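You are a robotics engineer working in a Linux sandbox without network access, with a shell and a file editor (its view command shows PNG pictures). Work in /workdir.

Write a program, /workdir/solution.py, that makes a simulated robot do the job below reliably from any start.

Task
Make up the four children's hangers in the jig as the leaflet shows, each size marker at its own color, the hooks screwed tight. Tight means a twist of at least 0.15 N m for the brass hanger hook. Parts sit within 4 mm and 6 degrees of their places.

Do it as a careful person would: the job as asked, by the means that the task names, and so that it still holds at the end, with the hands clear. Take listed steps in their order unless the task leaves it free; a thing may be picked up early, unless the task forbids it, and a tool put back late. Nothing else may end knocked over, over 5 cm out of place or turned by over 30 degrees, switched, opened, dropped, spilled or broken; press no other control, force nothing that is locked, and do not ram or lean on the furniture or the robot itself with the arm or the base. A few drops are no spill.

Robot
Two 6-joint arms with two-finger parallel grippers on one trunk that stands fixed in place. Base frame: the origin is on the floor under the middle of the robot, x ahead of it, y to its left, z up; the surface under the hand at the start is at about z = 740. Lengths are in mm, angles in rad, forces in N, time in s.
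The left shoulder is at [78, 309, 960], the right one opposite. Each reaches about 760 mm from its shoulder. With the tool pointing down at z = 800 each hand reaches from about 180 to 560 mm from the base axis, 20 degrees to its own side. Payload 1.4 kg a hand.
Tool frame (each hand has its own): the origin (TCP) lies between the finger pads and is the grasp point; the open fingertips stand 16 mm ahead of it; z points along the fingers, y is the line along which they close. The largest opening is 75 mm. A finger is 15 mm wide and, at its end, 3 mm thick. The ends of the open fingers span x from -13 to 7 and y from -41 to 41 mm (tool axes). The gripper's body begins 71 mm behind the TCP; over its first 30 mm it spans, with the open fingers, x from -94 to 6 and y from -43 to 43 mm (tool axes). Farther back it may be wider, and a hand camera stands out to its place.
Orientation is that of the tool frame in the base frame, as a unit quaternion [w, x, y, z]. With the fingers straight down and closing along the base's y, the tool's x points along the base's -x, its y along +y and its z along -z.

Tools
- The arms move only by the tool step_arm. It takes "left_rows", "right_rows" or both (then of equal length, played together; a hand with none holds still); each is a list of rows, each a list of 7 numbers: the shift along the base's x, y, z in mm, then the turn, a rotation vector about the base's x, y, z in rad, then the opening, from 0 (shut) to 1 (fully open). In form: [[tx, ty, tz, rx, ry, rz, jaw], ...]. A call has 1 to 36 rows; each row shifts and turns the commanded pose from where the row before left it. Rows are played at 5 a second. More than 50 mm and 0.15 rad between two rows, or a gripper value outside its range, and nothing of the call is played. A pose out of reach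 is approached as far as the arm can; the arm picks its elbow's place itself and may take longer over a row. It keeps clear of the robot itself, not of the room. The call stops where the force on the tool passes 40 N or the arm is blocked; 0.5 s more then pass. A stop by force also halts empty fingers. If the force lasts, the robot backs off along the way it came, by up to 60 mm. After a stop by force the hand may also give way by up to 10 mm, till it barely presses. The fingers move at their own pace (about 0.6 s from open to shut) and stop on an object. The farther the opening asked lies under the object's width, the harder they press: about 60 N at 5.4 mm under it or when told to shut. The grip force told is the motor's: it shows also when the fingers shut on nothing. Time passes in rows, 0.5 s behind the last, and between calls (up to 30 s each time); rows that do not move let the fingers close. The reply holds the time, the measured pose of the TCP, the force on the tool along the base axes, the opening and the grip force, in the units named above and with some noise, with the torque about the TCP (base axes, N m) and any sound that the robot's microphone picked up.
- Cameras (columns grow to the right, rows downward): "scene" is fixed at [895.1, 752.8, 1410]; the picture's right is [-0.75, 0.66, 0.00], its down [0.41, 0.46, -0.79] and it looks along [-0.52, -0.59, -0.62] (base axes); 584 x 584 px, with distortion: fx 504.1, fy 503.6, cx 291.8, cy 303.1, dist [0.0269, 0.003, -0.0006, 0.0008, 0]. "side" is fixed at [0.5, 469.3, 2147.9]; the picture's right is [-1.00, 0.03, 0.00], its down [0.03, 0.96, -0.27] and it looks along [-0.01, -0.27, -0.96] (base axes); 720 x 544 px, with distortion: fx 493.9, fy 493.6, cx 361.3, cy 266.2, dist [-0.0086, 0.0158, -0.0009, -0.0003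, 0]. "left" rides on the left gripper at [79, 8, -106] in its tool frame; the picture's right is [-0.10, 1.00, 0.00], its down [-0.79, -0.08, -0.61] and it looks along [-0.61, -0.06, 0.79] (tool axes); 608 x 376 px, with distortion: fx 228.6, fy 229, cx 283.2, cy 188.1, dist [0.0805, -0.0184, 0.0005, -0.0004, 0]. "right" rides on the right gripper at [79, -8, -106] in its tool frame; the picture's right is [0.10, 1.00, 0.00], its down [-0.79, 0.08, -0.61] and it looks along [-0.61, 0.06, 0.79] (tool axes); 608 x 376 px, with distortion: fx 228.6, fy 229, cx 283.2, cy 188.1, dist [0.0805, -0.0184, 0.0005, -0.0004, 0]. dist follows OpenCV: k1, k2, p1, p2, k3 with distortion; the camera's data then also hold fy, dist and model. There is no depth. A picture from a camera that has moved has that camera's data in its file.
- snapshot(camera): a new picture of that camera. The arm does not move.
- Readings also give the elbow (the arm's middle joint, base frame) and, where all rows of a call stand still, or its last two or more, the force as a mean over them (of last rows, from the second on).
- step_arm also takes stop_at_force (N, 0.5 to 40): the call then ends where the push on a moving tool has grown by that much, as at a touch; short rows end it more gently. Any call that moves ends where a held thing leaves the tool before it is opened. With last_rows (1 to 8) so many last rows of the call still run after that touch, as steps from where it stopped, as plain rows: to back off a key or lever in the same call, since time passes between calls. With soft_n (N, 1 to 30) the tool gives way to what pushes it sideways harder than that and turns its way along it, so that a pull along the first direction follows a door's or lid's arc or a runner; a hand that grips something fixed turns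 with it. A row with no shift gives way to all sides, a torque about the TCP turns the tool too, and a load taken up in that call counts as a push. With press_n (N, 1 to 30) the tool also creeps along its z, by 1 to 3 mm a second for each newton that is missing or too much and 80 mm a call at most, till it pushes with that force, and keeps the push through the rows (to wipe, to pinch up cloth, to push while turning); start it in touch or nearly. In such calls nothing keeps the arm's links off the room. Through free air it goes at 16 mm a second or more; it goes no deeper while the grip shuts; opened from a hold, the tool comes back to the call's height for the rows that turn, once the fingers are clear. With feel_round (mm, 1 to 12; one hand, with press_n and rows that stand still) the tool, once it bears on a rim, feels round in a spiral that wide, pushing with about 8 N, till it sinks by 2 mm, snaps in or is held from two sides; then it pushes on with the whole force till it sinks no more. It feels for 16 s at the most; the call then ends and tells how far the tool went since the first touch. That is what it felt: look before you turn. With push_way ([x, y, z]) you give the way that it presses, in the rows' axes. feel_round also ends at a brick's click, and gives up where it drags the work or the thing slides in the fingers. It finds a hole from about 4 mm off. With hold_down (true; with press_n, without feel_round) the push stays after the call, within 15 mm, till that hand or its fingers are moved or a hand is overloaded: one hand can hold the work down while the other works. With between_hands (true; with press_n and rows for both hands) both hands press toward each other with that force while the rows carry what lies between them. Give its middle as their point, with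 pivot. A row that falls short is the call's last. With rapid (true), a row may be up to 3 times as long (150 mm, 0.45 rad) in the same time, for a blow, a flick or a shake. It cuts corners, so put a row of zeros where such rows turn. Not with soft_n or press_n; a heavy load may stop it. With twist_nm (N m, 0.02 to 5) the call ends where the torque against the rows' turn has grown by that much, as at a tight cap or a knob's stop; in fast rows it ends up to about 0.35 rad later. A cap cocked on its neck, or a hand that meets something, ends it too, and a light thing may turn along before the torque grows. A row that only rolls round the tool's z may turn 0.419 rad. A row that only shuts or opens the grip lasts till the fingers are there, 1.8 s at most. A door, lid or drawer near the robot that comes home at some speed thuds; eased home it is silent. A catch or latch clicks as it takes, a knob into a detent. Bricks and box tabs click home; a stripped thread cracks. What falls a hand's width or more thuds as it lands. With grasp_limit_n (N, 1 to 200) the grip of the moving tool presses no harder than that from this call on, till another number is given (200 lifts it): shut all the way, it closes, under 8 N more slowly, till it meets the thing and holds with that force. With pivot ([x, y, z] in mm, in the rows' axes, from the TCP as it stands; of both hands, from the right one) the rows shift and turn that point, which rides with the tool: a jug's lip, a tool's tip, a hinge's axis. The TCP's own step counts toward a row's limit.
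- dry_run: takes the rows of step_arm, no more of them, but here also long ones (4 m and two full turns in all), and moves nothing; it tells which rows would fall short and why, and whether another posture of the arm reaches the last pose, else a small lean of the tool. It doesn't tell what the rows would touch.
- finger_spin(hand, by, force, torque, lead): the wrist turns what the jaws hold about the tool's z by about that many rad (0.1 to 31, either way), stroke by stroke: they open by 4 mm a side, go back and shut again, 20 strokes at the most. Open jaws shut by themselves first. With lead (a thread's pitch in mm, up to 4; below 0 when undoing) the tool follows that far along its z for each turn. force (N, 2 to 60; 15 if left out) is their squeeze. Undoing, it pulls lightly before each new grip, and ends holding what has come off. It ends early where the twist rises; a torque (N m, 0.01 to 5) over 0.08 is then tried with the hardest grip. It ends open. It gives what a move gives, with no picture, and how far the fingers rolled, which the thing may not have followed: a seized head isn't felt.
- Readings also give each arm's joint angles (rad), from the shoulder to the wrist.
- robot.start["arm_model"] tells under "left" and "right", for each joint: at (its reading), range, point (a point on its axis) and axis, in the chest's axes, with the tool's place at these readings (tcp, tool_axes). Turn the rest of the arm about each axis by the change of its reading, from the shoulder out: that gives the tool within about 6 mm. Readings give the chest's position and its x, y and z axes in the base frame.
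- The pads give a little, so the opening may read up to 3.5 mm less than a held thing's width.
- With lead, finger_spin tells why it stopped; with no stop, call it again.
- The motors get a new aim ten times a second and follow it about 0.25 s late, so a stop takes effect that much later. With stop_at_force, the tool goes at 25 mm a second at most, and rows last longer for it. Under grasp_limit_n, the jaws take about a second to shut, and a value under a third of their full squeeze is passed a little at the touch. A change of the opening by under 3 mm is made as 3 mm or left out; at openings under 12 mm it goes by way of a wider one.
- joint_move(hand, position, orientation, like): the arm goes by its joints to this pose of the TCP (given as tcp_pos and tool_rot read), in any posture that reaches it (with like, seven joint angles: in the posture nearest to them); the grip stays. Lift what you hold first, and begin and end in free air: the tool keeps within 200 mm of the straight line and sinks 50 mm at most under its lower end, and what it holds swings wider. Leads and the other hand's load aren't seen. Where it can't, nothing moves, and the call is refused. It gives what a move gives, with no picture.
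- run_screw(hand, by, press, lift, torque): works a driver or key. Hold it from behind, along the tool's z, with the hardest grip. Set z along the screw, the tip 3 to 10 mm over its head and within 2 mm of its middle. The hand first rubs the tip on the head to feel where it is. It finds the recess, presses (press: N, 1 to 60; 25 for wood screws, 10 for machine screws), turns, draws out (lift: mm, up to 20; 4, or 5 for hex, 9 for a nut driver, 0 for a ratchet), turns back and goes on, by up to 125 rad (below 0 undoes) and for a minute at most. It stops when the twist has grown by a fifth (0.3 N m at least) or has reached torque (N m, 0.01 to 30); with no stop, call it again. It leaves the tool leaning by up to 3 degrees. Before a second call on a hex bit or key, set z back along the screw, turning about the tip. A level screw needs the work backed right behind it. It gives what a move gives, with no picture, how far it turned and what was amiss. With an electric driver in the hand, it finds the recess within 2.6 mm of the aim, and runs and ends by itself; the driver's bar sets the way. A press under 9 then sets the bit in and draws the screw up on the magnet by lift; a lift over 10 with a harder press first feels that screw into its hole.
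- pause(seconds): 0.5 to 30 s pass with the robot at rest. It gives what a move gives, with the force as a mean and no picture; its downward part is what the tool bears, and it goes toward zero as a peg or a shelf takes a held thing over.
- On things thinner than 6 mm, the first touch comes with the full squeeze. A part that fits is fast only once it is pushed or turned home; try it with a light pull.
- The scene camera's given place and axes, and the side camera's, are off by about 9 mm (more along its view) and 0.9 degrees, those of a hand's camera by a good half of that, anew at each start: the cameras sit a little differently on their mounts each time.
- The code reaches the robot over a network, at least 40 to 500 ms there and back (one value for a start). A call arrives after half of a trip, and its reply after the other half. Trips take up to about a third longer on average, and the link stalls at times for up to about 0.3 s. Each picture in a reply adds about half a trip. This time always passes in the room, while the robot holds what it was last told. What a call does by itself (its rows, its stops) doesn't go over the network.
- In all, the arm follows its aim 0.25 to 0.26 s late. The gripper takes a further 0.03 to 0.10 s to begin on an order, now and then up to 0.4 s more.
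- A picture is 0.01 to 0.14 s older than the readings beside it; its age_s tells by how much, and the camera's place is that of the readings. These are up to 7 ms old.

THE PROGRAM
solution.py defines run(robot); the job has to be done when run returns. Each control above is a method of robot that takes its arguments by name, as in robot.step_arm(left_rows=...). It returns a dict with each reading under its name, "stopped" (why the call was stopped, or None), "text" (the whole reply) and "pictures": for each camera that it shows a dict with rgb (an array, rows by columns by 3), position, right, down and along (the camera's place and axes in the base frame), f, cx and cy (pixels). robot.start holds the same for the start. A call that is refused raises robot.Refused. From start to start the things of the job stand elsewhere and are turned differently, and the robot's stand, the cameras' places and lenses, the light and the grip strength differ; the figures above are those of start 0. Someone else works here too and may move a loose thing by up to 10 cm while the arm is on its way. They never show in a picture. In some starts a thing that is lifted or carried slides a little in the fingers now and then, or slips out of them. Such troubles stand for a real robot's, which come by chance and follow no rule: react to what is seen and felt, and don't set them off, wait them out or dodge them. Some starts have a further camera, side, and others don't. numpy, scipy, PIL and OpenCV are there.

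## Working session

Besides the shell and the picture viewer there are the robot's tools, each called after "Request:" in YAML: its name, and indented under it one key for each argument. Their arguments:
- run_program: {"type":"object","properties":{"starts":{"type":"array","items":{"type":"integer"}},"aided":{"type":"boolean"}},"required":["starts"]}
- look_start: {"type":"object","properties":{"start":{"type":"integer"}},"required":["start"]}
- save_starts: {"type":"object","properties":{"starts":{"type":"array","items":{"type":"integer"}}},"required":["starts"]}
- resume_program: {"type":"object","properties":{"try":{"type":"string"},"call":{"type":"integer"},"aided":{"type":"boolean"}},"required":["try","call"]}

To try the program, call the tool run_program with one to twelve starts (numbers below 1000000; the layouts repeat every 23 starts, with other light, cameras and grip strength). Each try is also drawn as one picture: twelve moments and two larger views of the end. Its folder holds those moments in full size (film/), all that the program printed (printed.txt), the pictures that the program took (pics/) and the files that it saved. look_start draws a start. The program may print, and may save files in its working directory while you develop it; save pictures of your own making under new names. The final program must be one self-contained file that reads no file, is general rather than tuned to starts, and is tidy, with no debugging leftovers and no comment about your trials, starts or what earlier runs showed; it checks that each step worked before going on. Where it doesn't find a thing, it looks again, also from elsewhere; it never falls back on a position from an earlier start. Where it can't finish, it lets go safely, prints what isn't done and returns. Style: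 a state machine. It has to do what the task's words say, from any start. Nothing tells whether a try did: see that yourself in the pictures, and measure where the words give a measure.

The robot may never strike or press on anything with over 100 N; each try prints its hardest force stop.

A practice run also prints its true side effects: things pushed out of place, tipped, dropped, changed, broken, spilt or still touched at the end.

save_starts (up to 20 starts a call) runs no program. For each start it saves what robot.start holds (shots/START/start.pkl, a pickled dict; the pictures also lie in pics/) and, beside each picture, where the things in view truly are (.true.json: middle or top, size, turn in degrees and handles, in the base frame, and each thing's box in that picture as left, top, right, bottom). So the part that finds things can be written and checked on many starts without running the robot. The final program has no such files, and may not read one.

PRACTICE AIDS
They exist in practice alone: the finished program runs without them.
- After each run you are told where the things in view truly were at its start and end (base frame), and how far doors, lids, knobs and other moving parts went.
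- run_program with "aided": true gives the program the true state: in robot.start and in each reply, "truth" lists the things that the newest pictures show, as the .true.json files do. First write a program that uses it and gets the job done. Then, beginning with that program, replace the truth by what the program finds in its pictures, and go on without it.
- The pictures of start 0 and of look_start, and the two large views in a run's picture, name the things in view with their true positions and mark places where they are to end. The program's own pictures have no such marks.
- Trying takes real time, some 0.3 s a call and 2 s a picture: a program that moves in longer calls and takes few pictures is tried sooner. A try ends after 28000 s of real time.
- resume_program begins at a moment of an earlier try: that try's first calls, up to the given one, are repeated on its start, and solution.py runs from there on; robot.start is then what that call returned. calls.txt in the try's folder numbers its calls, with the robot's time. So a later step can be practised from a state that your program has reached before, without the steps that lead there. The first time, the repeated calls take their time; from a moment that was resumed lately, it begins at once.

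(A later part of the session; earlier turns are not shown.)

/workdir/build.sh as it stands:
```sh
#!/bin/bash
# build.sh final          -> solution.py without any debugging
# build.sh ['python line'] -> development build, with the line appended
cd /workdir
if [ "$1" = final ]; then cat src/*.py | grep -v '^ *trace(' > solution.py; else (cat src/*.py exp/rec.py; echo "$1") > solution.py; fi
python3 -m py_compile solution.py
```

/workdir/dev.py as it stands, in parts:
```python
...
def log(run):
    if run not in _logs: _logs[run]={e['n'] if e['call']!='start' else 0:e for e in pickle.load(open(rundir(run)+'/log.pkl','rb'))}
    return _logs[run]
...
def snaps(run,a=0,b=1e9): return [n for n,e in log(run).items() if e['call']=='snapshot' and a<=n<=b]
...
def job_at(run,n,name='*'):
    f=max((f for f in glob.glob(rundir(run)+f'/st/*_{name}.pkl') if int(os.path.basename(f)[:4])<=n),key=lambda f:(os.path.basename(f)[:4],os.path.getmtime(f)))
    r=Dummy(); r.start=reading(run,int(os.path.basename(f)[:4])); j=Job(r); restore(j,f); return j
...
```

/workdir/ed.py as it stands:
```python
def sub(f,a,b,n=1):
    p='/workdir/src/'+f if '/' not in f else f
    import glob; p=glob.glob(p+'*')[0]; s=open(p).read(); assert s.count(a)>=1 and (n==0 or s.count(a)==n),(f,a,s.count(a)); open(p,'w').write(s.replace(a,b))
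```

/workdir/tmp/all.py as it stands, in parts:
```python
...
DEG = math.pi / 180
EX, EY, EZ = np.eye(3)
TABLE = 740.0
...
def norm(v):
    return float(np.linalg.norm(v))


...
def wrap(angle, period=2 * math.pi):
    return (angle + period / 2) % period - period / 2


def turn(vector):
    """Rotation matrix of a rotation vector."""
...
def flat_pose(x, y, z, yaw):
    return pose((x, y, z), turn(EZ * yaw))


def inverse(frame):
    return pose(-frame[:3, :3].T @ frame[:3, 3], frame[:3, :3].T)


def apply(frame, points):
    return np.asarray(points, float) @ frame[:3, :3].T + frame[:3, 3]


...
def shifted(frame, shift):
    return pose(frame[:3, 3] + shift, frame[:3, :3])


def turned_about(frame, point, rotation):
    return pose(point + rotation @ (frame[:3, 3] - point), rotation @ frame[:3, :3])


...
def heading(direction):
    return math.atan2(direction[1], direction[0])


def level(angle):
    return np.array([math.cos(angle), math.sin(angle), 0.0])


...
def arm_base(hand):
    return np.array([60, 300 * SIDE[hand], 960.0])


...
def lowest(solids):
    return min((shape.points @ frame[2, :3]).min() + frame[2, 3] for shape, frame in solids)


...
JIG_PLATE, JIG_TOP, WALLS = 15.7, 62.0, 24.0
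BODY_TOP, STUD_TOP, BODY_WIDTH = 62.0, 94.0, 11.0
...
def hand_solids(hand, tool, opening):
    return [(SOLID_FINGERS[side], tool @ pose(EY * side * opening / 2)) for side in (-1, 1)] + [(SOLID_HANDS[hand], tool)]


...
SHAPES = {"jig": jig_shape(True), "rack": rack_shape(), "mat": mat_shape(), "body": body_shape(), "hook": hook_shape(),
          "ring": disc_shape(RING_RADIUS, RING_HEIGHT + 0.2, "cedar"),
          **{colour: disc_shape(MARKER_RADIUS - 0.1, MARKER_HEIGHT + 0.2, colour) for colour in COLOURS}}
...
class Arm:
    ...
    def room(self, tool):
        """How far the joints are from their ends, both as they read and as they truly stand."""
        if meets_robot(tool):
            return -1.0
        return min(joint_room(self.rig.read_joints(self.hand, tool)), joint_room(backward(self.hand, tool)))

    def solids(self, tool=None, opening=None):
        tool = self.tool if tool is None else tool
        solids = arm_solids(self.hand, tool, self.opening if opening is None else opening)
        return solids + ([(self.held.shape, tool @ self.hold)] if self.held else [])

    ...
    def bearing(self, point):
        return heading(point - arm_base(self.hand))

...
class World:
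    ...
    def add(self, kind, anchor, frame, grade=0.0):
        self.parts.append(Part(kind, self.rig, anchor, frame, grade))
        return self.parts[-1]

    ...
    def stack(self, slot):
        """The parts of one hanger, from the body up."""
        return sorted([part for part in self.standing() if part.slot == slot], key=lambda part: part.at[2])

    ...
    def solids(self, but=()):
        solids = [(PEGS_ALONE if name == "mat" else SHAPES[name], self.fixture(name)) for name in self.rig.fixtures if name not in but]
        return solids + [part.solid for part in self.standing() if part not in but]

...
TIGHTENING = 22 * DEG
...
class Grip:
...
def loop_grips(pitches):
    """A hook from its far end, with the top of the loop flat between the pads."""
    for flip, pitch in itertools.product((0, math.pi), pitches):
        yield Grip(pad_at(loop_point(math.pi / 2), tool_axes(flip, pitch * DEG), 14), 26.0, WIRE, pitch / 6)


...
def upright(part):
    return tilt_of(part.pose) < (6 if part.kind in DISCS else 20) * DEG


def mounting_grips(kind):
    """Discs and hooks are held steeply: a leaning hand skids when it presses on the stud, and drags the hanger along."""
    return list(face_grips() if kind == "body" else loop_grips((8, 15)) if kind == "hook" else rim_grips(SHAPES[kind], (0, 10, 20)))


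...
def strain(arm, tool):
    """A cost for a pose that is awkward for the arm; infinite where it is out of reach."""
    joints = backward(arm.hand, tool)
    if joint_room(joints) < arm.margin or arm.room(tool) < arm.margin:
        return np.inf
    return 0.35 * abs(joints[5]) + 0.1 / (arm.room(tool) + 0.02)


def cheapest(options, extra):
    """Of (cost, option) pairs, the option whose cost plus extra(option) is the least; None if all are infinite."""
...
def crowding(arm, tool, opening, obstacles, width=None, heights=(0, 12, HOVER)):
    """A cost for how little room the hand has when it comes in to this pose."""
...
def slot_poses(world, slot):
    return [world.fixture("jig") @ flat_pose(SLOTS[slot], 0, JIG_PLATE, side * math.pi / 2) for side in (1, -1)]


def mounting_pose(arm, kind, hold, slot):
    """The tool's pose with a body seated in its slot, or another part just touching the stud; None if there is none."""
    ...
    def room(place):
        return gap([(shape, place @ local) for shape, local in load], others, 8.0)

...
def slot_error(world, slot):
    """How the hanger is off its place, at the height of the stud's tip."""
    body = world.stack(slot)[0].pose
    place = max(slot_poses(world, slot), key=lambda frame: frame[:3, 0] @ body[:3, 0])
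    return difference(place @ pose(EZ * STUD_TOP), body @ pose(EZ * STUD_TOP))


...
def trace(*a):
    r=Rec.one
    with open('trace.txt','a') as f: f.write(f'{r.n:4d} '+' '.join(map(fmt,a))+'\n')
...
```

```bash
cd /workdir && cat dev.py; cat src/f_arm.py
```

```text
import sys,os,time,types; sys.path[:0]=['/workdir']
from lib0 import *
_src=''.join(open(f).read() for f in sorted(glob.glob(os.environ.get('SRC','/workdir/src')+'/*.py'))+['/workdir/exp/rec.py'])
open('/workdir/tmp/all.py','w').write(_src)
exec(compile(_src,'/workdir/tmp/all.py','exec'))
def trace(*a): print(' '.join(map(fmt,a))[:260])
def draw(p,px,fx=2,g=.8,col=(0,0,255)):
    im=cv2.resize((255*(p.rgb[:,:,::-1]/255.)**g).astype(np.uint8),None,fx=fx,fy=fx,interpolation=cv2.INTER_CUBIC)
    for u in px: cv2.circle(im,tuple(np.round(((u+.5)*fx-.5)*16).astype(int)),12,col,-1,shift=4)
    return im
def rundir(run): return sorted(glob.glob(f'/workdir/runs/{run}*'),key=len)[0]
_logs={}
def log(run):
    if run not in _logs: _logs[run]={e['n'] if e['call']!='start' else 0:e for e in pickle.load(open(rundir(run)+'/log.pkl','rb'))}
    return _logs[run]
def reading(run,n):
    L=log(run)
    while n not in L or 'left_opening' not in L[n]: n-=1
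    return L[n]
def view(run,n,load=None):
    e=log(run)[n]; h=e['kw']['camera']; d=dict(e['pictures'][h])
    f=files(run)[n]
    d['rgb']=cv2.imread(f)[:,:,::-1].copy(); v=View(d,h,reading(run,n)[h+'_opening'],load); v.n=n; return v
def snaps(run,a=0,b=1e9): return [n for n,e in log(run).items() if e['call']=='snapshot' and a<=n<=b]
class Dummy:
    class Refused(Exception): pass
def job_at(run,n,name='*'):
    f=max((f for f in glob.glob(rundir(run)+f'/st/*_{name}.pkl') if int(os.path.basename(f)[:4])<=n),key=lambda f:(os.path.basename(f)[:4],os.path.getmtime(f)))
    r=Dummy(); r.start=reading(run,int(os.path.basename(f)[:4])); j=Job(r); restore(j,f); return j
def overlay(v,solids,screens=(),fx=2): return draw(v,np.vstack([np.zeros((0,2))]+[v.project(v.visible(*s,screens).at) for s in solids]),fx)
def crop(im,v,p,r=70,fx=2):
    u=((v.project(np.array(p))+.5)*fx).astype(int); im=cv2.copyMakeBorder(im,*[r*fx]*4,0); return im[u[1]:u[1]+2*r*fx,u[0]:u[0]+2*r*fx]
def moves(run,name='',a=0,b=1e9,thr=10):
    "print places at which a thing is newly seen"
    known=[]
    for n in snaps(run):
        for t in log(run)[n].get('truth') or []:
            c=np.array(t['centre']); k=t['name']
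            if name in k and not any(k==q and norm(c-p)<thr for q,p in known):
                known.append((k,c))
                if a<=n<=b: print(n,k[:22],c.round(),t.get('yaw'),t.get('tilt'))

_files={}
def files(run):
    "the saved picture of each snapshot that has one"
    if run not in _files:
        F=sorted(glob.glob(rundir(run)+'/pics/*t.png'),key=lambda f:int(os.path.basename(f).split('_')[0])); key={}
        for f in F:
            c=json.load(open(f[:-3]+'json')); key[tuple(np.round(c['position'],1))+tuple(np.round(c['along'],3))]=f
        R={}
        for n in snaps(run):
            e=log(run)[n]; c=e['pictures'][e['kw']['camera']]; k=tuple(np.round(c['position'],1))+tuple(np.round(c['along'],3))
            if k in key: R[n]=key[k]
        _files[run]=R
    return _files[run]


# ======================================================================================
# Moving an arm
# ======================================================================================

class Setback(Exception):
    """A step did not work out; the state machine looks again and takes it up anew."""


class Bump(Setback):
    """An arm has run into something."""


class Arm:
    """One arm. Poses given to it are true poses in the room; it corrects for the arm's errors."""

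    def __init__(self, robot, hand, world):
        self.robot, self.hand, self.world, self.rig = robot, hand, world, world.rig
        self.note(robot.start)
        self.command, self.jaw = self.read, self.opening
        self.held, self.hold, self.width = None, np.eye(4), 0.0
        self.margin = 0.12
        world.arms[hand] = self

    def note(self, reply):
        w, x, y, z = reply[self.hand + "_tool_rot"]
        self.read = pose(reply[self.hand + "_tcp_pos"], Rotation.from_quat([x, y, z, w]).as_matrix())
        self.force = np.array(reply[self.hand + "_ft_force"], float)
        self.moment = np.array(reply[self.hand + "_moment"], float)
        self.opening = float(reply[self.hand + "_opening"])
        self.joints = np.delete(reply[self.hand + "_joint angles"], 2)

    @property
    def tool(self):
        return self.rig.true_tool(self.hand, self.read)

    @property
    def aim(self):
        """The true pose that the arm is told to take; against a touch it lies beyond the tool."""
        return self.rig.true_tool(self.hand, self.command)

    def room(self, tool):
        """How far the joints are from their ends, both as they read and as they truly stand."""
        if meets_robot(tool):
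            return -1.0
        return min(joint_room(self.rig.read_joints(self.hand, tool)), joint_room(backward(self.hand, tool)))

    def solids(self, tool=None, opening=None):
        tool = self.tool if tool is None else tool
        solids = arm_solids(self.hand, tool, self.opening if opening is None else opening)
        return solids + ([(self.held.shape, tool @ self.hold)] if self.held else [])

    def as_read(self, tool):
        joints = self.rig.read_joints(self.hand, tool)
        if joint_room(joints) < 0:
            raise Setback("a pose is out of reach")
        return forward(self.hand, joints)[0]

    def send(self, goals, jaws=None, **options):
        """Play one row for each goal (a pose as the arm reads it). Tells whether the call was stopped."""
        jaws = [self.jaw] * len(goals) if jaws is None else jaws
        for first in range(0, len(goals), 36):
            rows, before = [], self.command
            for goal, jaw in zip(goals[first:first + 36], jaws[first:first + 36]):
                step = np.r_[goal[:3, 3] - before[:3, 3], turn_vector(goal[:3, :3] @ before[:3, :3].T)]
                rows.append([*map(float, step.round(5)), float(np.clip(jaw / WIDEST, 0, 1))])
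                before, self.jaw = goal, jaw
            reply = self.robot.step_arm(**{self.hand + "_rows": rows}, **options)
            self.command = before
            for arm in self.world.arms.values():
                arm.note(reply)
            stop = reply["stopped"] or ("fell short" if "as far as the arm can" in reply["text"] else None)
            if stop:
                trace("  stopped", self.hand, stop)
                self.command = self.read
            for arm in self.world.arms.values():
                arm.check_load(stop or "")
            if stop and ("blocked" in stop or "force on the tool" in stop):
                raise Bump("the %s arm has run into something" % self.hand)
            if stop:
                return stop
        return None

    def check_load(self, stop):
        gone = "(%s hand): the held thing left" % self.hand in stop or self.opening < self.width - max(1.6, 0.2 * self.width)
        if self.held and self.jaw == 0 and gone:
            raise Setback("the %s slipped out of the fingers" % self.lose_load().kind)

    def lose_load(self):
        """Until it is found, the part is taken to have fallen back to where it was picked up."""
        part, self.held = self.held, None
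        part.grade, self.world.fallen, self.world.last_loss = 0.0, True, self.tool[:3, 3]
        return part

    def follow(self, waypoints, pace=30.0, spin=0.13, rest=0, **options):
        """Go straight from one pose (as read) to the next."""
        goals = [self.command]
        for point in waypoints:
            start, (length, angle) = goals[-1], apart(goals[-1], point)
            count = max(1, math.ceil(max(length / pace, angle / spin) - 1e-6))
            goals += [blend(start, point, (k + 1) / count) for k in range(count)]
        return self.send(goals[1:] + goals[-1:] * rest, **options)

    def line(self, tool, pace=15.0, **options):
        """Go straight to a pose."""
        start, (length, angle) = self.aim, apart(self.aim, tool)
        count = max(1, int(max(length / 40, angle / 0.25)))
        return self.follow([self.as_read(blend(start, tool, (k + 1) / count)) for k in range(count)], pace, **options)

    def push(self, shift, pace=5.0, **options):
        """Shift the aim, keeping whatever pressure there is."""
        return self.follow([shifted(self.command, shift)], pace, **options)

    def spin(self, point, angle, feed=0.0, **options):
        """Turn about the upright through a point, rising by feed."""
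        start, count = self.aim, math.ceil(abs(angle) / 0.14)
        shares = np.arange(1, count + 1) / count
        goals = [shifted(turned_about(start, point, turn(EZ * angle * share)), EZ * feed * share) for share in shares]
        return self.send([self.as_read(goal) for goal in goals], **options)

    def settle(self, tool, tolerance=0.5, tries=4):
        """In free air, correct until the readings say that the tool is there."""
        goal = self.as_read(tool)
        for _ in range(tries):
            length, angle = apart(self.read, goal)
            if length < tolerance and angle < 0.6 * DEG * max(1.0, tolerance):
                break
            turned = goal[:3, :3] @ self.read[:3, :3].T @ self.command[:3, :3]
            self.follow([pose(self.command[:3, 3] + goal[:3, 3] - self.read[:3, 3], turned)], 10.0, rest=1)
            self.command = goal

    def jaws(self, opening):
        if abs(opening - self.jaw) > 0.5:
            self.send([self.command] * 3, [opening] * 3)

    def shut(self, force):
        self.send([self.command] * 5, [0.0] * 5, grasp_limit_n=force)

    def take(self, part, hold):
        self.held, self.hold, self.width = part, hold, self.opening

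    def twist(self):
        """The torque against a clockwise turn about the upright through the fingers."""
        return float(self.moment[2])

    def look(self):
        data = self.robot.snapshot(camera=self.hand)["pictures"][self.hand]
        return View(data, self.hand, self.opening, self.held and (self.held.shape, self.hold))

    def observe(self):
        """A picture that is aligned with the fixtures."""
        view = self.look()
        self.world.learn(view)
        return view

    def clearance(self, tool, obstacles, opening=None, enough=15.0):
        solids = self.solids(tool, opening)
        return gap(solids, obstacles, min(enough, self.world.headroom(solids)))

    def sweep(self, a, b):
        """Joint angles on the way from one posture to another."""
        count = max(1, math.ceil(np.abs(b - a).max() / 0.07))
        return [a + (b - a) * (k + 1) / count for k in range(count)]

    def raised(self, tool, height):
        """A posture above this pose, drawn in toward the arm's base as far as reach demands."""
        inward = unit((arm_base(self.hand) - tool[:3, 3]) * (1, 1, 0))
        for back in range(0, 260, 10):
            above = shifted(tool, EZ * height + inward * back)
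            if self.room(above) > self.margin:
                return self.rig.read_joints(self.hand, above)
        return None

    def detours(self, here, tool):
        """Lists of postures to go by: none, then higher and higher ones, then such as come in from the side."""
        yield []
        floor = max(here[2, 3], tool[2, 3])
        for aside, height in itertools.product((None,) + tuple(range(8)), (0, 30, 60, 100, 140, 190)):
            shift = np.zeros(3) if aside is None else 75 * level(self.bearing(tool[:3, 3]) + math.pi + aside * 135 * DEG)
            stops = [self.raised(p, floor + height - p[2, 3]) for p in (here, shifted(tool, shift))]
            yield stops if aside is None else stops + [self.raised(shifted(tool, shift), 5)]
            if aside is not None:
                yield [self.raised(shifted(here, shift), 5), self.raised(shifted(here, shift), floor + height - here[2, 3]),
                       self.raised(tool, floor + height - tool[2, 3])]

    def route(self, tool):
        """Postures that lead to the pose with room to spare; None if there is no way."""
        obstacles = self.world.obstacles(self)
        start, end = backward(self.hand, self.command), self.rig.read_joints(self.hand, tool)
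        start = self.joints if start is None else start
        if joint_room(end) < 0:
            return None
        here = self.aim
        ends = [(at, min(room - 1, 0.7 * room)) for at in (here, tool) for room in [self.clearance(at, obstacles)]]

        def free(joints, ample):
            at = self.rig.tool_at(self.hand, joints)
            wanted = min([ample] + [room + 0.15 * apart(at, place)[0] for place, room in ends])
            return (meets_robot(here) or not meets_robot(at)) and self.clearance(at, obstacles, enough=max(wanted, 1.0)) >= wanted

        for ample in (12.0, 4.0):
            for stops in self.detours(here, tool):
                if all(stop is not None for stop in stops):
                    stops = [start] + stops + [end]
                    way = [joints for a, b in zip(stops, stops[1:]) for joints in self.sweep(a, b)]
                    if all(free(joints, ample) for joints in way[::3] + way[1::3] + way[2::3]):
                        return way
        return None

    def travel(self, tool):
        """Go to a pose through free air."""
        way = self.route(tool)
        if way is None:
            raise Setback("no free way for the %s hand" % self.hand)
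        poses = [forward(self.hand, joints)[0] for joints in way]
        if self.follow(poses, 40.0, rest=1):
            raise Setback("the %s hand was stopped on its way" % self.hand)
        if apart(self.read, self.command)[0] > 4:
            self.settle(tool, 2.0)

    def park(self):
        home = pose((230, 100 + 380 * SIDE[self.hand], 1000), tool_axes(0))
        if apart(self.aim, home)[0] > 20:
            self.travel(home)

    def make_way(self, point):
        """Have the other arm leave the place where this one is to work."""
        for other in self.world.arms.values():
            if other is not self and SIDE[other.hand] * (other.tool[1, 3] - point[1]) < 330:
                other.park()

    def facing(self, target, distance, yaw, pitch=0.0, roll=0.0):
        """The pose from which the camera has the target in the free middle of its picture."""
        axes = tool_axes(yaw, pitch, roll)
        sight = unit((-0.38, -0.06 * SIDE[self.hand], 0.92))
        return pose(target - axes @ (sight * distance + MOUNT[self.hand][:3, 3]), axes)

    def bearing(self, point):
        return heading(point - arm_base(self.hand))

    def vantage(self, target, distance, yaw, pitch=0.0, roll=0.0):
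        """A free pose near the one asked for from which the camera faces the target, or None."""
        obstacles = self.world.obstacles(self)
        options = itertools.product((0, -20, 20, 45, 70, 100), (0, 6, 12, 18, 26, 34), (0, 15, 30, 50))
        for farther, lean, back in sorted(options, key=lambda o: abs(o[0]) / 20 + o[1] / 6 + o[2] / 10):
            outward = self.bearing(target)
            heads = yaw - np.clip(wrap(yaw - outward), -back * DEG, back * DEG)
            tool = self.facing(target, distance + farther, heads, pitch, roll)
            tool = turned_about(tool, target, turn(-level(outward + math.pi / 2) * lean * DEG))
            if self.room(tool) > self.margin and self.clearance(tool, obstacles) > 12:
                return tool
        return None
```

```bash
cd /workdir && cat > tmp/u1.py <<'E'
exec(open('dev.py').read())
j=job_at('039_start169',731,'fetch'); w=j.world; L=j.left
body=w.stack(3)[0].pose
print(body[:3,3],heading(body[:3,0])/DEG, slot_error(w,3)/[1,1,1,DEG,DEG,DEG], norm((body[:3,3]-arm_base('left'))[:2]), L.bearing(body[:3,3])/DEG)
obs=w.solids(w.stack(3))
for g in list(loop_grips((8,15,20,25))):
    for yaw in np.array([0,math.pi])+TIGHTENING:
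        tool=body@flat_pose(0,0,STUD_TOP-SHAPES['hook'].low[2],yaw)@g.local
        ps=[turned_about(tool, apply(tool, g.hold[:3, 3]), turn(-EZ * a * DEG)) for a in (0,25,50)]
        print(round(g.cost*6),round(wrap(heading(-tool[:3,0])-L.bearing(body[:3,3]))/DEG),[round(L.room(p),3) for p in ps],[round(crowding(L,p,30.,obs,heights=(0,15)),2) for p in ps])
E
python3 -c "exec(open('tmp/u1.py').read())"; sed -n 700,730p runs/039_start169/trace.txt | cut -c1-200;  sed -n 815,860p runs/039_start169/trace.txt | cut -c1-200 | grep -v drag
```

```text
[481.7 228.1 756.7] -88.61369970682128 [-2.9 -0.   1.  -0.2 -1.2 -0.2] 427.82199752625513 -9.674733331527433
8 -57 [0.239, 0.176, 0.113] [0.0, 0.0, inf]
8 123 [-0.124, 0.15, 0.183] [inf, 0.0, 0.0]
15 -57 [0.347, 0.192, 0.031] [0.0, 0.0, inf]
15 123 [-0.176, 0.111, 0.241] [inf, inf, 0.0]
20 -57 [0.421, 0.198, -0.036] [0.0, 0.0, inf]
20 123 [-0.216, 0.076, 0.278] [inf, inf, 0.0]
25 -57 [0.492, 0.2, -0.111] [0.0, 0.0, inf]
25 123 [-0.26, 0.037, 0.312] [inf, inf, 0.0]
8 123 [-0.124, 0.15, 0.183] [inf, 0.0, 0.0]
8 -57 [0.239, 0.176, 0.113] [0.0, 0.0, inf]
15 123 [-0.176, 0.111, 0.241] [inf, inf, 0.0]
15 -57 [0.347, 0.192, 0.031] [0.0, 0.0, inf]
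20 123 [-0.216, 0.076, 0.278] [inf, inf, 0.0]
20 -57 [0.421, 0.198, -0.036] [0.0, 0.0, inf]
25 123 [-0.26, 0.037, 0.312] [inf, inf, 0.0]
25 -57 [0.492, 0.2, -0.111] [0.0, 0.0, inf]
1395    feel 5.00 0.98 12.50
1395   hop [-3.2 1.8] 0.98 [-1.7 -4.7 -1. ] [ 1.2 -0.7 12.4] skid 0.00
1398   lift test 10.60 10.52 6.57
1402    feel 5.00 4.70 0.90
1403    feel 7.50 7.10 1.80
1404    feel 10.00 7.90 10.40
1404   hop [3.2 1.8] 7.90 [-2.5 3.2 -7.9] [ 1.3 -1.3 9.3] skid 0.00
1407   lift test 9.86 10.72 5.55
1409    feel 5.00 1.12 11.80
1409   hop [-0. -3.7] 1.12 [ 6.1 1.7 -1.1] [-0.7 1.1 10.8] skid 0.00
1412   lift test 9.49 6.23 4.30
1418    feel 5.00 3.64 -0.10
1419    feel 7.50 5.25 -0.10
1420    feel 10.00 7.46 4.40
1420   hop [0. 3.7] 7.46 [-5.7 -2.4 -7.5] [ 1. -0.7 4.6] skid 0.00
1423   lift test 10.79 14.94 5.20
1424 SETBACK the hook's thread does not take (start_hook)
1424 STATE recover 2108 cpu 132
1425 set down hook [295.8 -49.4 819.8] [ 0.1 -0.1 -1. ] 0
1427   load hook 2.90 ((0.65 [ 1.1 -0.5 -0. 0.4 0.2 0. ]) (0.81 [ 3.3 -0.4 0.2 0.2 1. 1.4]) (0.89 [ 6.5 -0.1 -0.1 0.1 4.4 0.8])) 3
1427    merits (0.71 0.76 0.80)
1443 seen jig ({jig:0.47 mat:0.98} {jig:0.57 rack:0.88 mat:0.90} {jig:0.60 rack:1.00 mat:0.89}) [ 0. -0. 0. 0. 0. -0.]
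1443 STATE choose 2136 cpu 133
1443 == hook 1 2
1443 STATE examine 2136 cpu 133
1447   stock hook 0.65 [375.8 -29.6 754.2] [ 0.2 -0.6 -1.5] 96
1447   stock hook 0.01 [293.9 -46.7 779.3] [-0.2 0.4 0.3] 4
1447   found hook 0.82 [296.9 6.9 745.4] 91
1447 STATE choose 2144 cpu 134
1447 == hook 1 3
1447 STATE examine 2144 cpu 134
1756   stroke 11 92 -161 0.35 [-0.9 0.7 -0.8] [ 0. 3.3 -0.2]
1759 STATE check 2752 cpu 146
1765   on stud hook 0.55 [ 0.1 -0.6 -0.1]
1765   hanger 0 0.66 moved [-0.8 0.3 0.1] off [ 0.3 -0.5 -0.2 0.3 0.2 -0.2]
1765   on stud hook 0.56 [ 0.4 0.1 -0.3]
1765 STATE choose 2763 cpu 150
1765 STATE inspect 2763 cpu 150
1771   hanger 0 0.67 moved [ 0.2 0.1 -0.3] off [ 0.2 -0.3 -0.4 0.2 0.2 -0.2]
1777   hanger 1 0.62 moved [-0.2 -0.8 -0. ] off [ 0.1 -0.1 0. 0. 0.1 -0.2]
1783   hanger 2 0.75 moved [-0.3 -0.8 0.3] off [-0.1 -0.1 0.8 0.1 0.1 0.1]
1783 STATE put_jig_back 2798 cpu 154
1789 seen jig ({jig:0.45 mat:0.95} {jig:0.53 rack:0.95 mat:0.90} {jig:0.58 rack:1.00 mat:0.83}) [-0. -0. 0. 0. 0. -0.]
1790 SETBACK no free way for the left hand (slide_jig travel)
1790 STATE recover 2811 cpu 160
1797 seen jig ({jig:0.53 rack:1.00 mat:0.91} {jig:0.54 rack:0.89 mat:0.89} {jig:0.48 mat:0.82}) [-0. 0. 0. 0. 0. -0.]
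1797 STATE choose 2827 cpu 161
1797 STATE inspect 2827 cpu 161
1803   hanger 0 0.65 moved [-0.1 0.1 0. ] off [ 0.1 -0.4 -0.4 0.2 0.1 -0.3]
1809   hanger 1 0.60 moved [ 0.1 0.3 -0.1] off [-0.1 -0.1 -0. 0.1 -0.1 -0.2]
1815   hanger 2 0.75 moved [ 0.1 -0.1 -0.3] off [-0. -0. 0.4 0.1 0. 0. ]
1815 STATE put_jig_back 2866 cpu 166
1821 seen jig ({jig:0.55 rack:1.00 mat:0.88} {jig:0.52 rack:0.93 mat:0.90} {jig:0.48 rack:0.66 mat:0.76}) [ 0. -0. 0. 0. 0. -0.]
1823 slide left [33. 29.2 58.6] {jig:0.53 mat:0.79} [ 0. -0. 0. 0. 0. -0.] [32.9 -9.7 0. 0. 0. 9.2]
1850 seen jig ({jig:0.53 mat:0.80} {jig:0.59 rack:0.82 mat:0.86} {jig:0.58 rack:0.99 mat:0.89}) [ 0.5 1.3 0. 0. 0. -0.9]
1850 STATE inspect 2925 cpu 170
1856   hanger 0 0.64 moved [-0.3 0.3 0.4] off [-0.3 -0.6 0. 0.1 0.1 -0. ]
1862   hanger 1 0.63 moved [-0.6 -0.2 -0.1] off [-0.1 -0.7 -0.1 0. -0. -0. ]
1868   hanger 2 0.75 moved [-0.7 0. 0.2] off [-0.2 -0.7 0.6 0.1 -0. -0.1]
1868 STATE put_jig_back 2964 cpu 177
1868 STATE finish 2964 cpu 177
1870 END 2970 cpu 177
```

```bash
cd /workdir && sed -n 614,700p runs/039_start169/trace.txt | cut -c1-200 | grep -v "feel\|lift test"; cat > tmp/u2.py <<'E'
exec(open('dev.py').read())
j=job_at('039_start169',731,'fetch'); w=j.world; L=j.left
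body=w.stack(3)[0].pose; b=L.bearing(body[:3,3])
g=list(loop_grips((8,)))[0]
for r in (412,420,428,436,444,452,460):
  for h in (0,15):
    row=[]
    for sw in (-110,-88,-60,-30,0,30,60,90,102):
        at=arm_base('left')*(1,1,0)+level(b)*r
        for yaw in (0,math.pi):
            tool=flat_pose(at[0],at[1],body[2,3]+STUD_TOP-SHAPES['hook'].low[2]+h,b+sw*DEG+yaw)@g.local
            if abs(wrap(heading(-tool[:3,0])-b-sw*DEG))<.1: row.append(round(L.room(tool),2))
    print(r,h,row)
E
python3 -c "exec(open('tmp/u2.py').read())"
```

```text
1184 == hook 1 1
1184 STATE examine 1850 cpu 125
1188   stock hook 0.85 [ 296. -160. 745.7] [-0.1 0.3 -1.1] 95
1188 STATE fetch 1859 cpu 126
1188 pick right hook [ 295.9 -159.7 744.5] 95 0.80 [-0.1 -0. -1. ] 27.00
1191   again hook 0.84 [-0.3 -0.8 0. ] {jig:0.78 mat:1.00}
1197   grasp hook [ 0.1 0.4 -0.4] 13.00 [-1.1 -0.4 1.2]
1199   load hook 13.00 ((0.86 [-0.4 -0.1 0.3 -0.1 -0.7 0.2]) (0.91 [ 0.2 0.3 -0.8 -0.1 -0.2 1.1]) (0.97 [ 1.3 -0. -2.5 0.1 -0.4 0.3])) 3
1199    merits (0.93 0.86 0.84)
1199 STATE pass_on 1874 cpu 126
1199 hand over [348.4 -34. 838.3] [-0.1 0.7 -0.7] [ 0.3 -0.7 -0.7]
1203   load hook 12.80 ((0.77 [ 0.1 0.1 0.1 -0. -0.2 0.2]) (0.74 [ 0.3 0.7 -0.3 0.2 0.2 1.5]) (0.75 [ 1.5 0.2 -2.4 0.4 1.2 0.5])) 3
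1203    merits (0.84 0.73 0.64)
1203   other hand None [0. 0. 0.]
1207   grasp hook [ 1.1 -0.6 0.2] 3.10 [-1. 0.9 -0.4]
1211   other hand 0.56 [-1.4 3.8 0.6]
1211   from the side 0.60 [-1.6 0.6 -0.2 -1. -0.7 0. ]
1212 STATE mount 1905 cpu 127
1214   load hook 2.90 ((0.65 [-0.2 -0.2 -0. 0.2 0. 0. ]) (0.66 [-0.2 -0.2 0.1 0.2 -0. 0.4]) (0.65 [-0.3 -0.2 0.3 0.2 -0.1 0.2])) 3
1214    merits (0.73 0.65 0.63)
1214   close 1 0.55 0.56
1220   hop [0 0] 1.30 [-0.6 0.2 -1.3] [ 2.7 -0.6 8.9] skid 0.00
1229   hop [-2. 0.] 0.91 [-0.6 -0.8 -0.9] [ 1.8 -1.8 7.4] skid 0.07
1238   hop [2. 0.] 1.54 [-1.5 2. -1.5] [ 0.7 -0.6 15.5] skid 0.00
1247   hop [-1. -1.7] 1.29 [ 1.9 -1.6 -1.3] [ 1.6 -1.5 10.4] skid 0.00
1256   hop [ 1. -1.7] 1.24 [ 1.4 2.1 -1.2] [ 0.2 -2.1 11.4] skid 0.00
1263   hop [1. 1.7] 1.49 [-1.6 -0.1 -1.5] [ 2.2 -0.9 10.7] skid 0.00
1272   hop [-1. 1.7] 1.70 [-1.5 -1.7 -1.7] [ 1.9 -1.2 12.6] skid 0.00
1283 seen jig ({jig:0.46 mat:0.92} {jig:0.52 rack:0.85 mat:0.89} {jig:0.63 rack:1.00 mat:0.89}) [-0. -0. 0. 0. 0. 0.]
1289   hanger 1 0.79 moved [ 0.4 2.4 -0.2] off [ 0.3 0.4 -0. 0.1 0.2 0.2]
1291   load hook 2.90 ((0.50 [-0.5 0.1 0. -0.2 -0.2 0.1]) (0.46 [-0.7 0.1 -0.2 -0.2 -0. 0.7]) (0.56 [-1.9 0.3 1.6 -0.3 -4.6 1.6])) 11
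1291    merits (0.57 0.45 0.48 0.07 0.17 0.07 0.01 0.29 0.42 0.33 0.25)
1291   close 1 0.63 0.58
1297   hop [0 0] 0.46 [ 0.7 0.4 -0.5] [ 1.5 -1.3 8.8] skid 0.00
1305   hop [-2. 0.] 0.67 [ 1.6 -2.9 -0.7] [ 1.9 -0.2 10.9] skid 0.00
1313   hop [2. 0.] 7.80 [-1.1 3.5 -7.8] [ 1.4 -0.9 10.4] skid 0.00
1322   hop [-1. -1.7] 0.66 [ 2. 0.7 -0.7] [ 2.6 -0.1 8.7] skid 0.00
1331   hop [ 1. -1.7] 0.95 [ 1.4 2.9 -0.9] [ 2.5 -1.4 12.8] skid 0.00
1340   hop [1. 1.7] 1.19 [-2.3 0.2 -1.2] [ 0.7 -0.8 14.9] skid 0.00
1349   hop [-1. 1.7] 0.92 [-1.8 -1. -0.9] [ 1.6 -0.8 13.6] skid 0.00
1358   hop [-3.7 0. ] 1.26 [ 3.4 -3.5 -1.3] [ 1.2 -1.7 13.6] skid 0.00
1366   hop [3.7 0. ] 7.30 [-0.6 3.8 -7.3] [0.3 0.3 5.5] skid 0.00
1375   hop [-3.2 -1.9] 0.95 [ 4.7 -2.2 -0.9] [ 2.9 -0.9 11.5] skid 0.00
1386   hop [ 3.2 -1.9] 7.60 [ 2.1 7.3 -7.6] [0.7 0.3 6.5] skid 0.00
412 0 [0.18, 0.23, 0.28, 0.32, 0.34, 0.32, 0.28, 0.23, 0.2]
412 15 [0.12, 0.17, 0.22, 0.26, 0.28, 0.26, 0.22, 0.17, 0.14]
420 0 [0.16, 0.21, 0.26, 0.3, 0.31, 0.3, 0.26, 0.21, 0.18]
420 15 [0.1, 0.15, 0.2, 0.24, 0.25, 0.24, 0.2, 0.14, 0.12]
428 0 [0.14, 0.18, 0.24, 0.27, 0.29, 0.27, 0.24, 0.18, 0.16]
428 15 [0.08, 0.12, 0.17, 0.21, 0.22, 0.21, 0.17, 0.12, 0.1]
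436 0 [0.12, 0.16, 0.21, 0.24, 0.26, 0.24, 0.21, 0.16, 0.13]
436 15 [0.05, 0.09, 0.14, 0.18, 0.19, 0.18, 0.14, 0.09, 0.07]
444 0 [0.09, 0.13, 0.18, 0.21, 0.22, 0.21, 0.18, 0.13, 0.1]
444 15 [0.02, 0.06, 0.11, 0.14, 0.15, 0.14, 0.11, 0.06, 0.04]
452 0 [0.06, 0.09, 0.14, 0.17, 0.18, 0.17, 0.14, 0.09, 0.07]
452 15 [-0.01, 0.02, 0.06, 0.09, 0.1, 0.09, 0.06, 0.02, 0.0]
460 0 [0.02, 0.05, 0.1, 0.12, 0.13, 0.12, 0.1, 0.05, 0.03]
460 15 [-0.06, -0.02, 0.01, 0.03, 0.04, 0.03, 0.01, -0.03, -0.04]
```

```bash
cd /workdir && cat > tmp/u3.py <<'E'
exec(open('dev.py').read())
R='039_start169'
for n in snaps(R,1199,1430):
    T=log(R)[n].get('truth') or []
    hk=[t for t in T if 'hook' in t['name'] and t['centre'][2]>800 and abs(t['centre'][2]-883)>1]
    bd=[t for t in T if 'yellow' in t['name']]
    print(n,[(np.round(t['centre'],1),t.get('yaw'),t.get('tilt')) for t in hk+bd])
E
python3 -c "exec(open('tmp/u3.py').read())" | cut -c1-200 | head -40
```

```text
1199 [(array([352., 216., 835.]), 115.0, 0)]
1203 [(array([344., -11., 849.]), -171.0, 48), (array([352., 216., 835.]), 115.0, 0)]
1211 [(array([344., -12., 849.]), -170.0, 48), (array([352., 216., 835.]), 115.0, 0)]
1214 [(array([352., 212., 905.]), 113.0, 1), (array([352., 216., 835.]), 115.0, 0)]
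1221 [(array([352., 215., 890.]), 114.0, 1), (array([352., 216., 835.]), 115.0, 0)]
1223 [(array([353., 217., 900.]), 114.0, 4), (array([353., 220., 835.]), 115.0, 1)]
1230 [(array([352., 218., 890.]), 114.0, 7), (array([352., 218., 835.]), 125.0, 1)]
1232 [(array([353., 216., 900.]), 114.0, 7), (array([352., 218., 835.]), 125.0, 1)]
1239 [(array([351., 220., 890.]), 114.0, 7), (array([352., 218., 835.]), 125.0, 1)]
1241 [(array([350., 221., 898.]), 114.0, 7), (array([352., 218., 835.]), 125.0, 1)]
1248 [(array([354., 218., 890.]), 114.0, 7), (array([352., 218., 835.]), 126.0, 0)]
1250 [(array([355., 217., 901.]), 114.0, 7), (array([352., 218., 835.]), 126.0, 0)]
1257 [(array([353., 220., 890.]), 114.0, 6), (array([352., 217., 835.]), 126.0, 1)]
1259 [(array([352., 220., 900.]), 113.0, 7), (array([352., 217., 835.]), 126.0, 0)]
1264 [(array([350., 218., 890.]), 114.0, 6), (array([352., 217., 835.]), 126.0, 0)]
1266 [(array([350., 218., 899.]), 114.0, 7), (array([352., 217., 835.]), 126.0, 0)]
1273 [(array([350., 216., 890.]), 113.0, 6), (array([353., 217., 835.]), 126.0, 0)]
1275 [(array([349., 216., 899.]), 113.0, 6), (array([352., 217., 835.]), 126.0, 0)]
1279 [(array([375., 266., 859.]), 112.0, 5), (array([352., 217., 835.]), 126.0, 0)]
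1281 [(array([321., 246., 896.]), 166.0, 5), (array([352., 217., 835.]), 126.0, 0)]
1283 [(array([323., 188., 896.]), -144.0, 5), (array([352., 217., 835.]), 126.0, 0)]
1285 [(array([317., 199., 910.]), -141.0, 5), (array([352., 217., 835.]), 126.0, 0)]
1287 [(array([317., 236., 909.]), 165.0, 5), (array([352., 217., 835.]), 126.0, 0)]
1289 [(array([346., 256., 911.]), 110.0, 5), (array([352., 217., 835.]), 126.0, 0)]
1291 [(array([350., 221., 905.]), 113.0, 5), (array([352., 217., 835.]), 126.0, 0)]
1298 [(array([352., 221., 890.]), 113.0, 6), (array([352., 217., 835.]), 126.0, 0)]
1300 [(array([352., 221., 900.]), 113.0, 6), (array([352., 217., 835.]), 126.0, 0)]
1306 [(array([353., 218., 890.]), 114.0, 5), (array([352., 217., 835.]), 126.0, 0)]
1308 [(array([353., 218., 900.]), 113.0, 6), (array([352., 217., 835.]), 126.0, 0)]
1314 [(array([352., 217., 835.]), 126.0, 1)]
1316 [(array([351., 223., 892.]), 114.0, 6), (array([352., 217., 835.]), 126.0, 0)]
1323 [(array([353., 220., 890.]), 113.0, 6), (array([353., 217., 835.]), 126.0, 0)]
1325 [(array([354., 220., 899.]), 113.0, 6), (array([352., 217., 835.]), 126.0, 0)]
1332 [(array([352., 222., 890.]), 113.0, 6), (array([353., 217., 835.]), 126.0, 0)]
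1334 [(array([352., 223., 899.]), 113.0, 6), (array([352., 217., 835.]), 126.0, 0)]
1341 [(array([349., 221., 890.]), 114.0, 6), (array([352., 217., 835.]), 126.0, 0)]
1343 [(array([350., 220., 898.]), 114.0, 6), (array([352., 217., 835.]), 126.0, 0)]
1350 [(array([349., 219., 890.]), 113.0, 5), (array([352., 217., 835.]), 126.0, 0)]
1352 [(array([350., 218., 899.]), 113.0, 5), (array([352., 217., 835.]), 126.0, 0)]
1359 [(array([354., 216., 890.]), 113.0, 6), (array([353., 217., 835.]), 126.0, 1)]
```

```bash
cd /workdir && PYTHONPATH=. python3 - <<'E'
from ed import sub
sub('i_','''    """The tool's pose with a body seated in its slot, or another part just touching the stud; None if there is none."""
    world = arm.world
    obstacles = world.solids(world.stack(slot))
    if kind == "body":
        frames = slot_poses(world, slot)
        tips = lowest(hand_solids(arm.hand, frames[0] @ inverse(hold), BODY_WIDTH))
        frames = [shifted(frame, EZ * np.clip(TABLE + JIG_TOP + 2.5 - tips, 0, 15)) for frame in frames]
    else:
        yaws = np.array([0, math.pi]) + TIGHTENING if kind == "hook" else np.arange(0, 360, 15) * DEG
        frames = [world.stack(slot)[0].pose @ flat_pose(0, 0, STUD_TOP - SHAPES[kind].low[2], yaw) for yaw in yaws]

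    def extra(tool):
        if kind == "hook":
            poses = [turned_about(tool, apply(tool, hold[:3, 3]), turn(-EZ * angle * DEG)) for angle in (0, 25, 50)]
            return max(strain(arm, at) + crowding(arm, at, 30.0, obstacles, heights=(0, 15)) for at in poses)
        return crowding(arm, tool, 2 * SHAPES[kind].high[1] + 12, obstacles, heights=(0, 50) if kind == "body" else (-28, 0, 30))

    tools = [frame @ inverse(hold) for frame in frames]
    return cheapest([(strain(arm, tool), tool) for tool in tools], extra)
''','''    """The tool's pose with a body seated in its slot, or another part just touching the stud; None if there is none."""
    world = arm.world
    obstacles = world.solids(world.stack(slot))
    if kind == "body":
        frames = slot_poses(world, slot)
        tips = lowest(hand_solids(arm.hand, frames[0] @ inverse(hold), BODY_WIDTH))
        options = [(0.0, shifted(frame, EZ * np.clip(TABLE + JIG_TOP + 2.5 - tips, 0, 15))) for frame in frames]
    else:
        on_stud = world.stack(slot)[0].pose @ flat_pose(0, 0, STUD_TOP - SHAPES[kind].low[2], TIGHTENING * (kind == "hook"))
        options = [(40 * abs(math.sin(yaw)) * (kind == "hook"), on_stud @ flat_pose(0, 0, 0, yaw)) for yaw in np.arange(0, 360, 15) * DEG]

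    def extra(tool):
        if kind == "hook":
            poses = [turned_about(tool, apply(tool, hold[:3, 3]), turn(-EZ * angle * DEG)) for angle in (0, 25, 50)]
            return max(strain(arm, at) + crowding(arm, at, 30.0, obstacles, heights=(0, up)) for at, up in zip(poses, (15, 2, 2)))
        return crowding(arm, tool, 2 * SHAPES[kind].high[1] + 12, obstacles, heights=(0, 50) if kind == "body" else (-28, 0, 30))

    tools = [(cost, frame @ inverse(hold)) for cost, frame in options]
    return cheapest([(cost + strain(arm, tool), tool) for cost, tool in tools], extra)
''')
E
cat > tmp/u4.py <<'E'
exec(open('dev.py').read())
j=job_at('039_start169',731,'fetch'); w=j.world; L=j.left
for g in mounting_grips('hook'):
    t=time.time(); p=mounting_pose(L,'hook',g.hold,3)
    print(None if p is None else (heading((inverse(w.stack(3)[0].pose)@p@g.hold)[:3,0])/DEG), round(time.time()-t,2))
E
python3 -c "exec(open('tmp/u4.py').read())"; grep -n "SETBACK" runs/039_start*/trace.txt | cut -c1-170
```

```text
22.000000000000334 0.04
36.99999999999969 0.07
-157.9999999999997 0.04
-143.0000000000003 0.06
runs/039_start162/trace.txt:584:1187 SETBACK the hook slipped out of the fingers (carry pick back_off follow send check_load)
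runs/039_start169/trace.txt:716:1424 SETBACK the hook's thread does not take (start_hook)
runs/039_start169/trace.txt:827:1790 SETBACK no free way for the left hand (slide_jig travel)
runs/039_start179/trace.txt:143: 303 SETBACK the ring is not where it was (pick look_again)
runs/039_start192/trace.txt:577:1211 SETBACK no free way for the left hand (hand_over travel)
runs/039_start192/trace.txt:590:1233 SETBACK the hook is not where it was (pick look_again)
runs/039_start192/trace.txt:600:1248 SETBACK the hook is not where it was (pick look_again)
```

```bash
cd /workdir && sed -n 560,625p runs/039_start192/trace.txt | cut -c1-190 | grep -v "feel\|lift test"; sed -n 135,152p runs/039_start179/trace.txt | cut -c1-190
```

```text
1183   stroke 11 93 -166 0.32 [ 0.2 -1. 0.6] [-1.3 -0.4 -0.8]
1186 STATE check 2028 cpu 98
1192   on stud hook 0.56 [ 0.2 -0. 0.3]
1192   hanger 1 0.64 moved [-0.7 -0.1 0.2] off [-0.8 -0. 0.4 -0. -0.1 -0.6]
1192   on stud hook 0.55 [0.2 0.2 0. ]
1192 STATE choose 2038 cpu 102
1192 == hook 0 1
1192 STATE examine 2038 cpu 102
1196   stock hook 0.78 [ 524.7 -140.3 752.5] [-0.2 -0.1 0.1] 95
1196 STATE fetch 2050 cpu 103
1196 pick right hook [ 524.5 -140.4 752.6] 95 0.70 [ 0.2 -0.1 -1. ] 27.00
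1199   again hook 0.72 [ 0.1 -0.1 -0. ] {mat:0.82}
1207   grasp hook [-0.1 0.2 -0.5] 12.90 [ 0.4 -1.2 2.3]
1209   load hook 12.90 ((0.77 [ 1.2 0.2 0.3 -0.3 0.5 -0.1]) (0.78 [ 1.2 0.4 0.2 -0.8 0.5 -0.2]) (0.80 [ 1.2 0.4 0.3 -0.9 0.5 -0.1])) 3
1209    merits (0.83 0.75 0.77)
1209 STATE pass_on 2068 cpu 103
1209 hand over [349.3 14.7 847.2] [-0.3 0.5 -0.8] [ 0.8 -0. -0.6]
1211 SETBACK no free way for the left hand (hand_over travel)
1211 STATE recover 2078 cpu 107
1212 set down hook [389.1 0.2 766.2] [ 0.2 0.2 -1. ] 95
1214   load hook 12.90 ((0.60 [-0. 0.5 0.1 -0.2 -0.1 -0.4]) (0.63 [-0.1 0.9 0.2 -0.4 -0.3 -0.8]) (0.63 [-0.2 0.8 0.3 -0.1 -0.4 -0.8])) 3
1214    merits (0.67 0.61 0.60)
1226 seen jig ({jig:0.58 rack:0.99 mat:0.90} {jig:0.56 rack:1.00 mat:0.96} {jig:0.47 mat:0.89}) [ 0. -0. 0. 0. 0. -0.]
1226 STATE choose 2111 cpu 108
1226 == hook 0 2
1226 STATE examine 2111 cpu 108
1231   stock hook 0.52 [368.3 -19.5 753.3] [ 0.5 -0.1 -0. ] 96
1231 STATE fetch 2124 cpu 109
1231 pick right hook [368.9 -19.6 753.3] 96 0.00 [ 0.1 0.1 -1. ] 27.00
1233   again hook 0.23 [-0.2 -0.3 0.1] {jig:0.55 mat:0.81}
1233 SETBACK the hook is not where it was (pick look_again)
1233 STATE recover 2127 cpu 110
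1241 seen jig ({jig:0.58 rack:0.98 mat:0.89} {jig:0.57 rack:1.00 mat:0.94} {jig:0.47 mat:0.89}) [ 0. -0. 0. 0. 0. -0.]
1241 STATE choose 2149 cpu 111
1241 == hook 0 3
1241 STATE examine 2149 cpu 111
1246   stock hook 0.48 [368.8 -19.7 753.3] [-0.1 -0.1 0.2] 95
1246 STATE fetch 2162 cpu 112
1246 pick right hook [368.7 -19.7 753.4] 95 0.80 [ 0.1 0.1 -1. ] 27.00
1248   again hook 0.22 [-0.2 0.3 0. ] {jig:0.54 mat:0.83}
1248 SETBACK the hook is not where it was (pick look_again)
1248 STATE recover 2166 cpu 113
1256 seen jig ({jig:0.56 rack:0.97 mat:0.89} {jig:0.55 rack:1.00 mat:0.95} {jig:0.48 mat:0.90}) [ 0. -0. 0. 0. 0. -0.]
1256 STATE choose 2187 cpu 114
1256 == hook 0 4
1256 STATE examine 2187 cpu 114
1261   stock hook 0.54 [368.7 -19.8 753.4] [ 0.1 0.3 -0.3] 96
1261 STATE fetch 2200 cpu 115
1261 pick right hook [368.8 -19.5 753.2] 96 0.70 [-0. -0.1 -1. ] 27.00
1263   again hook 0.26 [-0.2 0.3 0. ] {jig:0.51 mat:0.88}
1271   grasp hook [-0. 0.1 0.1] 12.90 [0. 0.5 0.6]
1273   load hook 12.90 ((0.40 [-0.3 -0. 1. 0.1 0.8 0. ]) (0.33 [-0.1 -0. 0.9 0.3 0.8 -0. ]) (0.32 [ 0.5 0.5 0.6 -2. 2.8 -1.6])) 11
1273    merits (0.45 0.30 0.23 0.11 0.05 0.11 0.17 0.25 0.11 0.34 0.34)
1273 STATE pass_on 2215 cpu 117
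1273 hand over [346.1 -2. 894.2] [-0.3 0.7 -0.6] [ 0.8 -0.3 -0.6]
1278   load hook 12.90 ((0.54 [-0.1 -0. 1. -0.3 1. 0.2]) (0.64 [-0.7 -0.1 2.2 -0.4 1.5 0.4]) (0.64 [-0.9 -0. 3.4 -1. 3.1 0.3])) 3
1278    merits (0.59 0.57 0.55)
1278   other hand 0.43 [-0. -1.1 1.9]
1280   grasp hook [-0.7 0.5 0.4] 3.10 [-1.3 -0.3 -0.5]
1284   other hand 0.27 [0.6 0.4 0.3]
1284   from the side 0.77 [ 0.9 0.3 -0.6 -0.4 0.1 -0.1]
1285 STATE mount 2241 cpu 118
1287   load hook 3.10 ((0.61 [-0.9 0.8 0. -0.4 -0.3 0.4]) (0.69 [-1. 1. 0.1 -0.5 -0.6 1.4]) (0.67 [-1.4 1. 0.8 -0.5 -2.1 1.7])) 3
1287    merits (0.67 0.67 0.63)
1287   close 0 0.67 0.73
 296 == ring 1 1
 296 STATE examine 486 cpu 32
 300   stock ring 0.98 [342.5 -82.8 752.6] [-0. 0.1 -1.1] 1
 300   stock ring 0.96 [ 335.6 -146.3 752.6] [-0.1 -0.2 -0.8] 0
 300   stock pink 0.93 [408.4 -54.4 756.1] [ 0.1 -0.2 0. ] 0
 300 STATE fetch 495 cpu 32
 300 pick left ring [342.5 -82.7 752.6] 0 0.00 [ 0. 0. -1.] 52.00
 303   again ring 0.00 [-0. -0. 0.] {mat:0.57}
 303 SETBACK the ring is not where it was (pick look_again)
 303 STATE recover 500 cpu 33
 311 seen jig ({jig:0.83 mat:0.84} {jig:0.81 rack:0.98 mat:0.58} {jig:0.66 rack:0.88}) [-0. -0. 0. 0. 0. -0.]
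 311 STATE choose 517 cpu 34
 311 == ring 1 2
 311 STATE examine 517 cpu 34
 315   stock ring 0.00 [342.5 -82.7 752.6] [-0.3 0.1 -0.2] 0
 315   stock ring 0.94 [ 335.5 -146.5 752.6] [ 0. 0. -0.7] 1
 315   found ring 0.97 [ 407.9 -107.7 752.6] 0
 315   stock pink 0.96 [408.5 -54.6 756.1] [-0. 0. -0.] 0
```

```bash
cd /workdir && PYTHONPATH=. python3 - <<'E'
from ed import sub
sub('j_','''    if agreed < (0.25 if part.kind == "hook" else 0.35):
''','''    if agreed < (0.25 if part.kind == "hook" else 0.35) - 0.03 * min(part.trials, 2):
''')
E
cat > tmp/flip.txt <<'E'
_real=is_upside_down
_done=set()
def is_upside_down(arm,part,views):
    r=_real(arm,part,views)
    if part.kind in _done: return r
    if r and upright(part):
        _done.add(part.kind); trace('NOW INVERTED',part.kind); part.trials=0
        for k in list(JOB[0].attempts):
            if isinstance(k,tuple) and k[0] in('turn over','carry',2): del JOB[0].attempts[k]
        return r
    return not r
JOB=[]
BEFORE=lambda job: JOB.append(job)
UNTIL=lambda job,name: job.attempts['setbacks']>15 or job.robot.t>5000 or job.kind=='hook'
E
./build.sh "$(cat tmp/flip.txt)"
```

```text
(no output)
```

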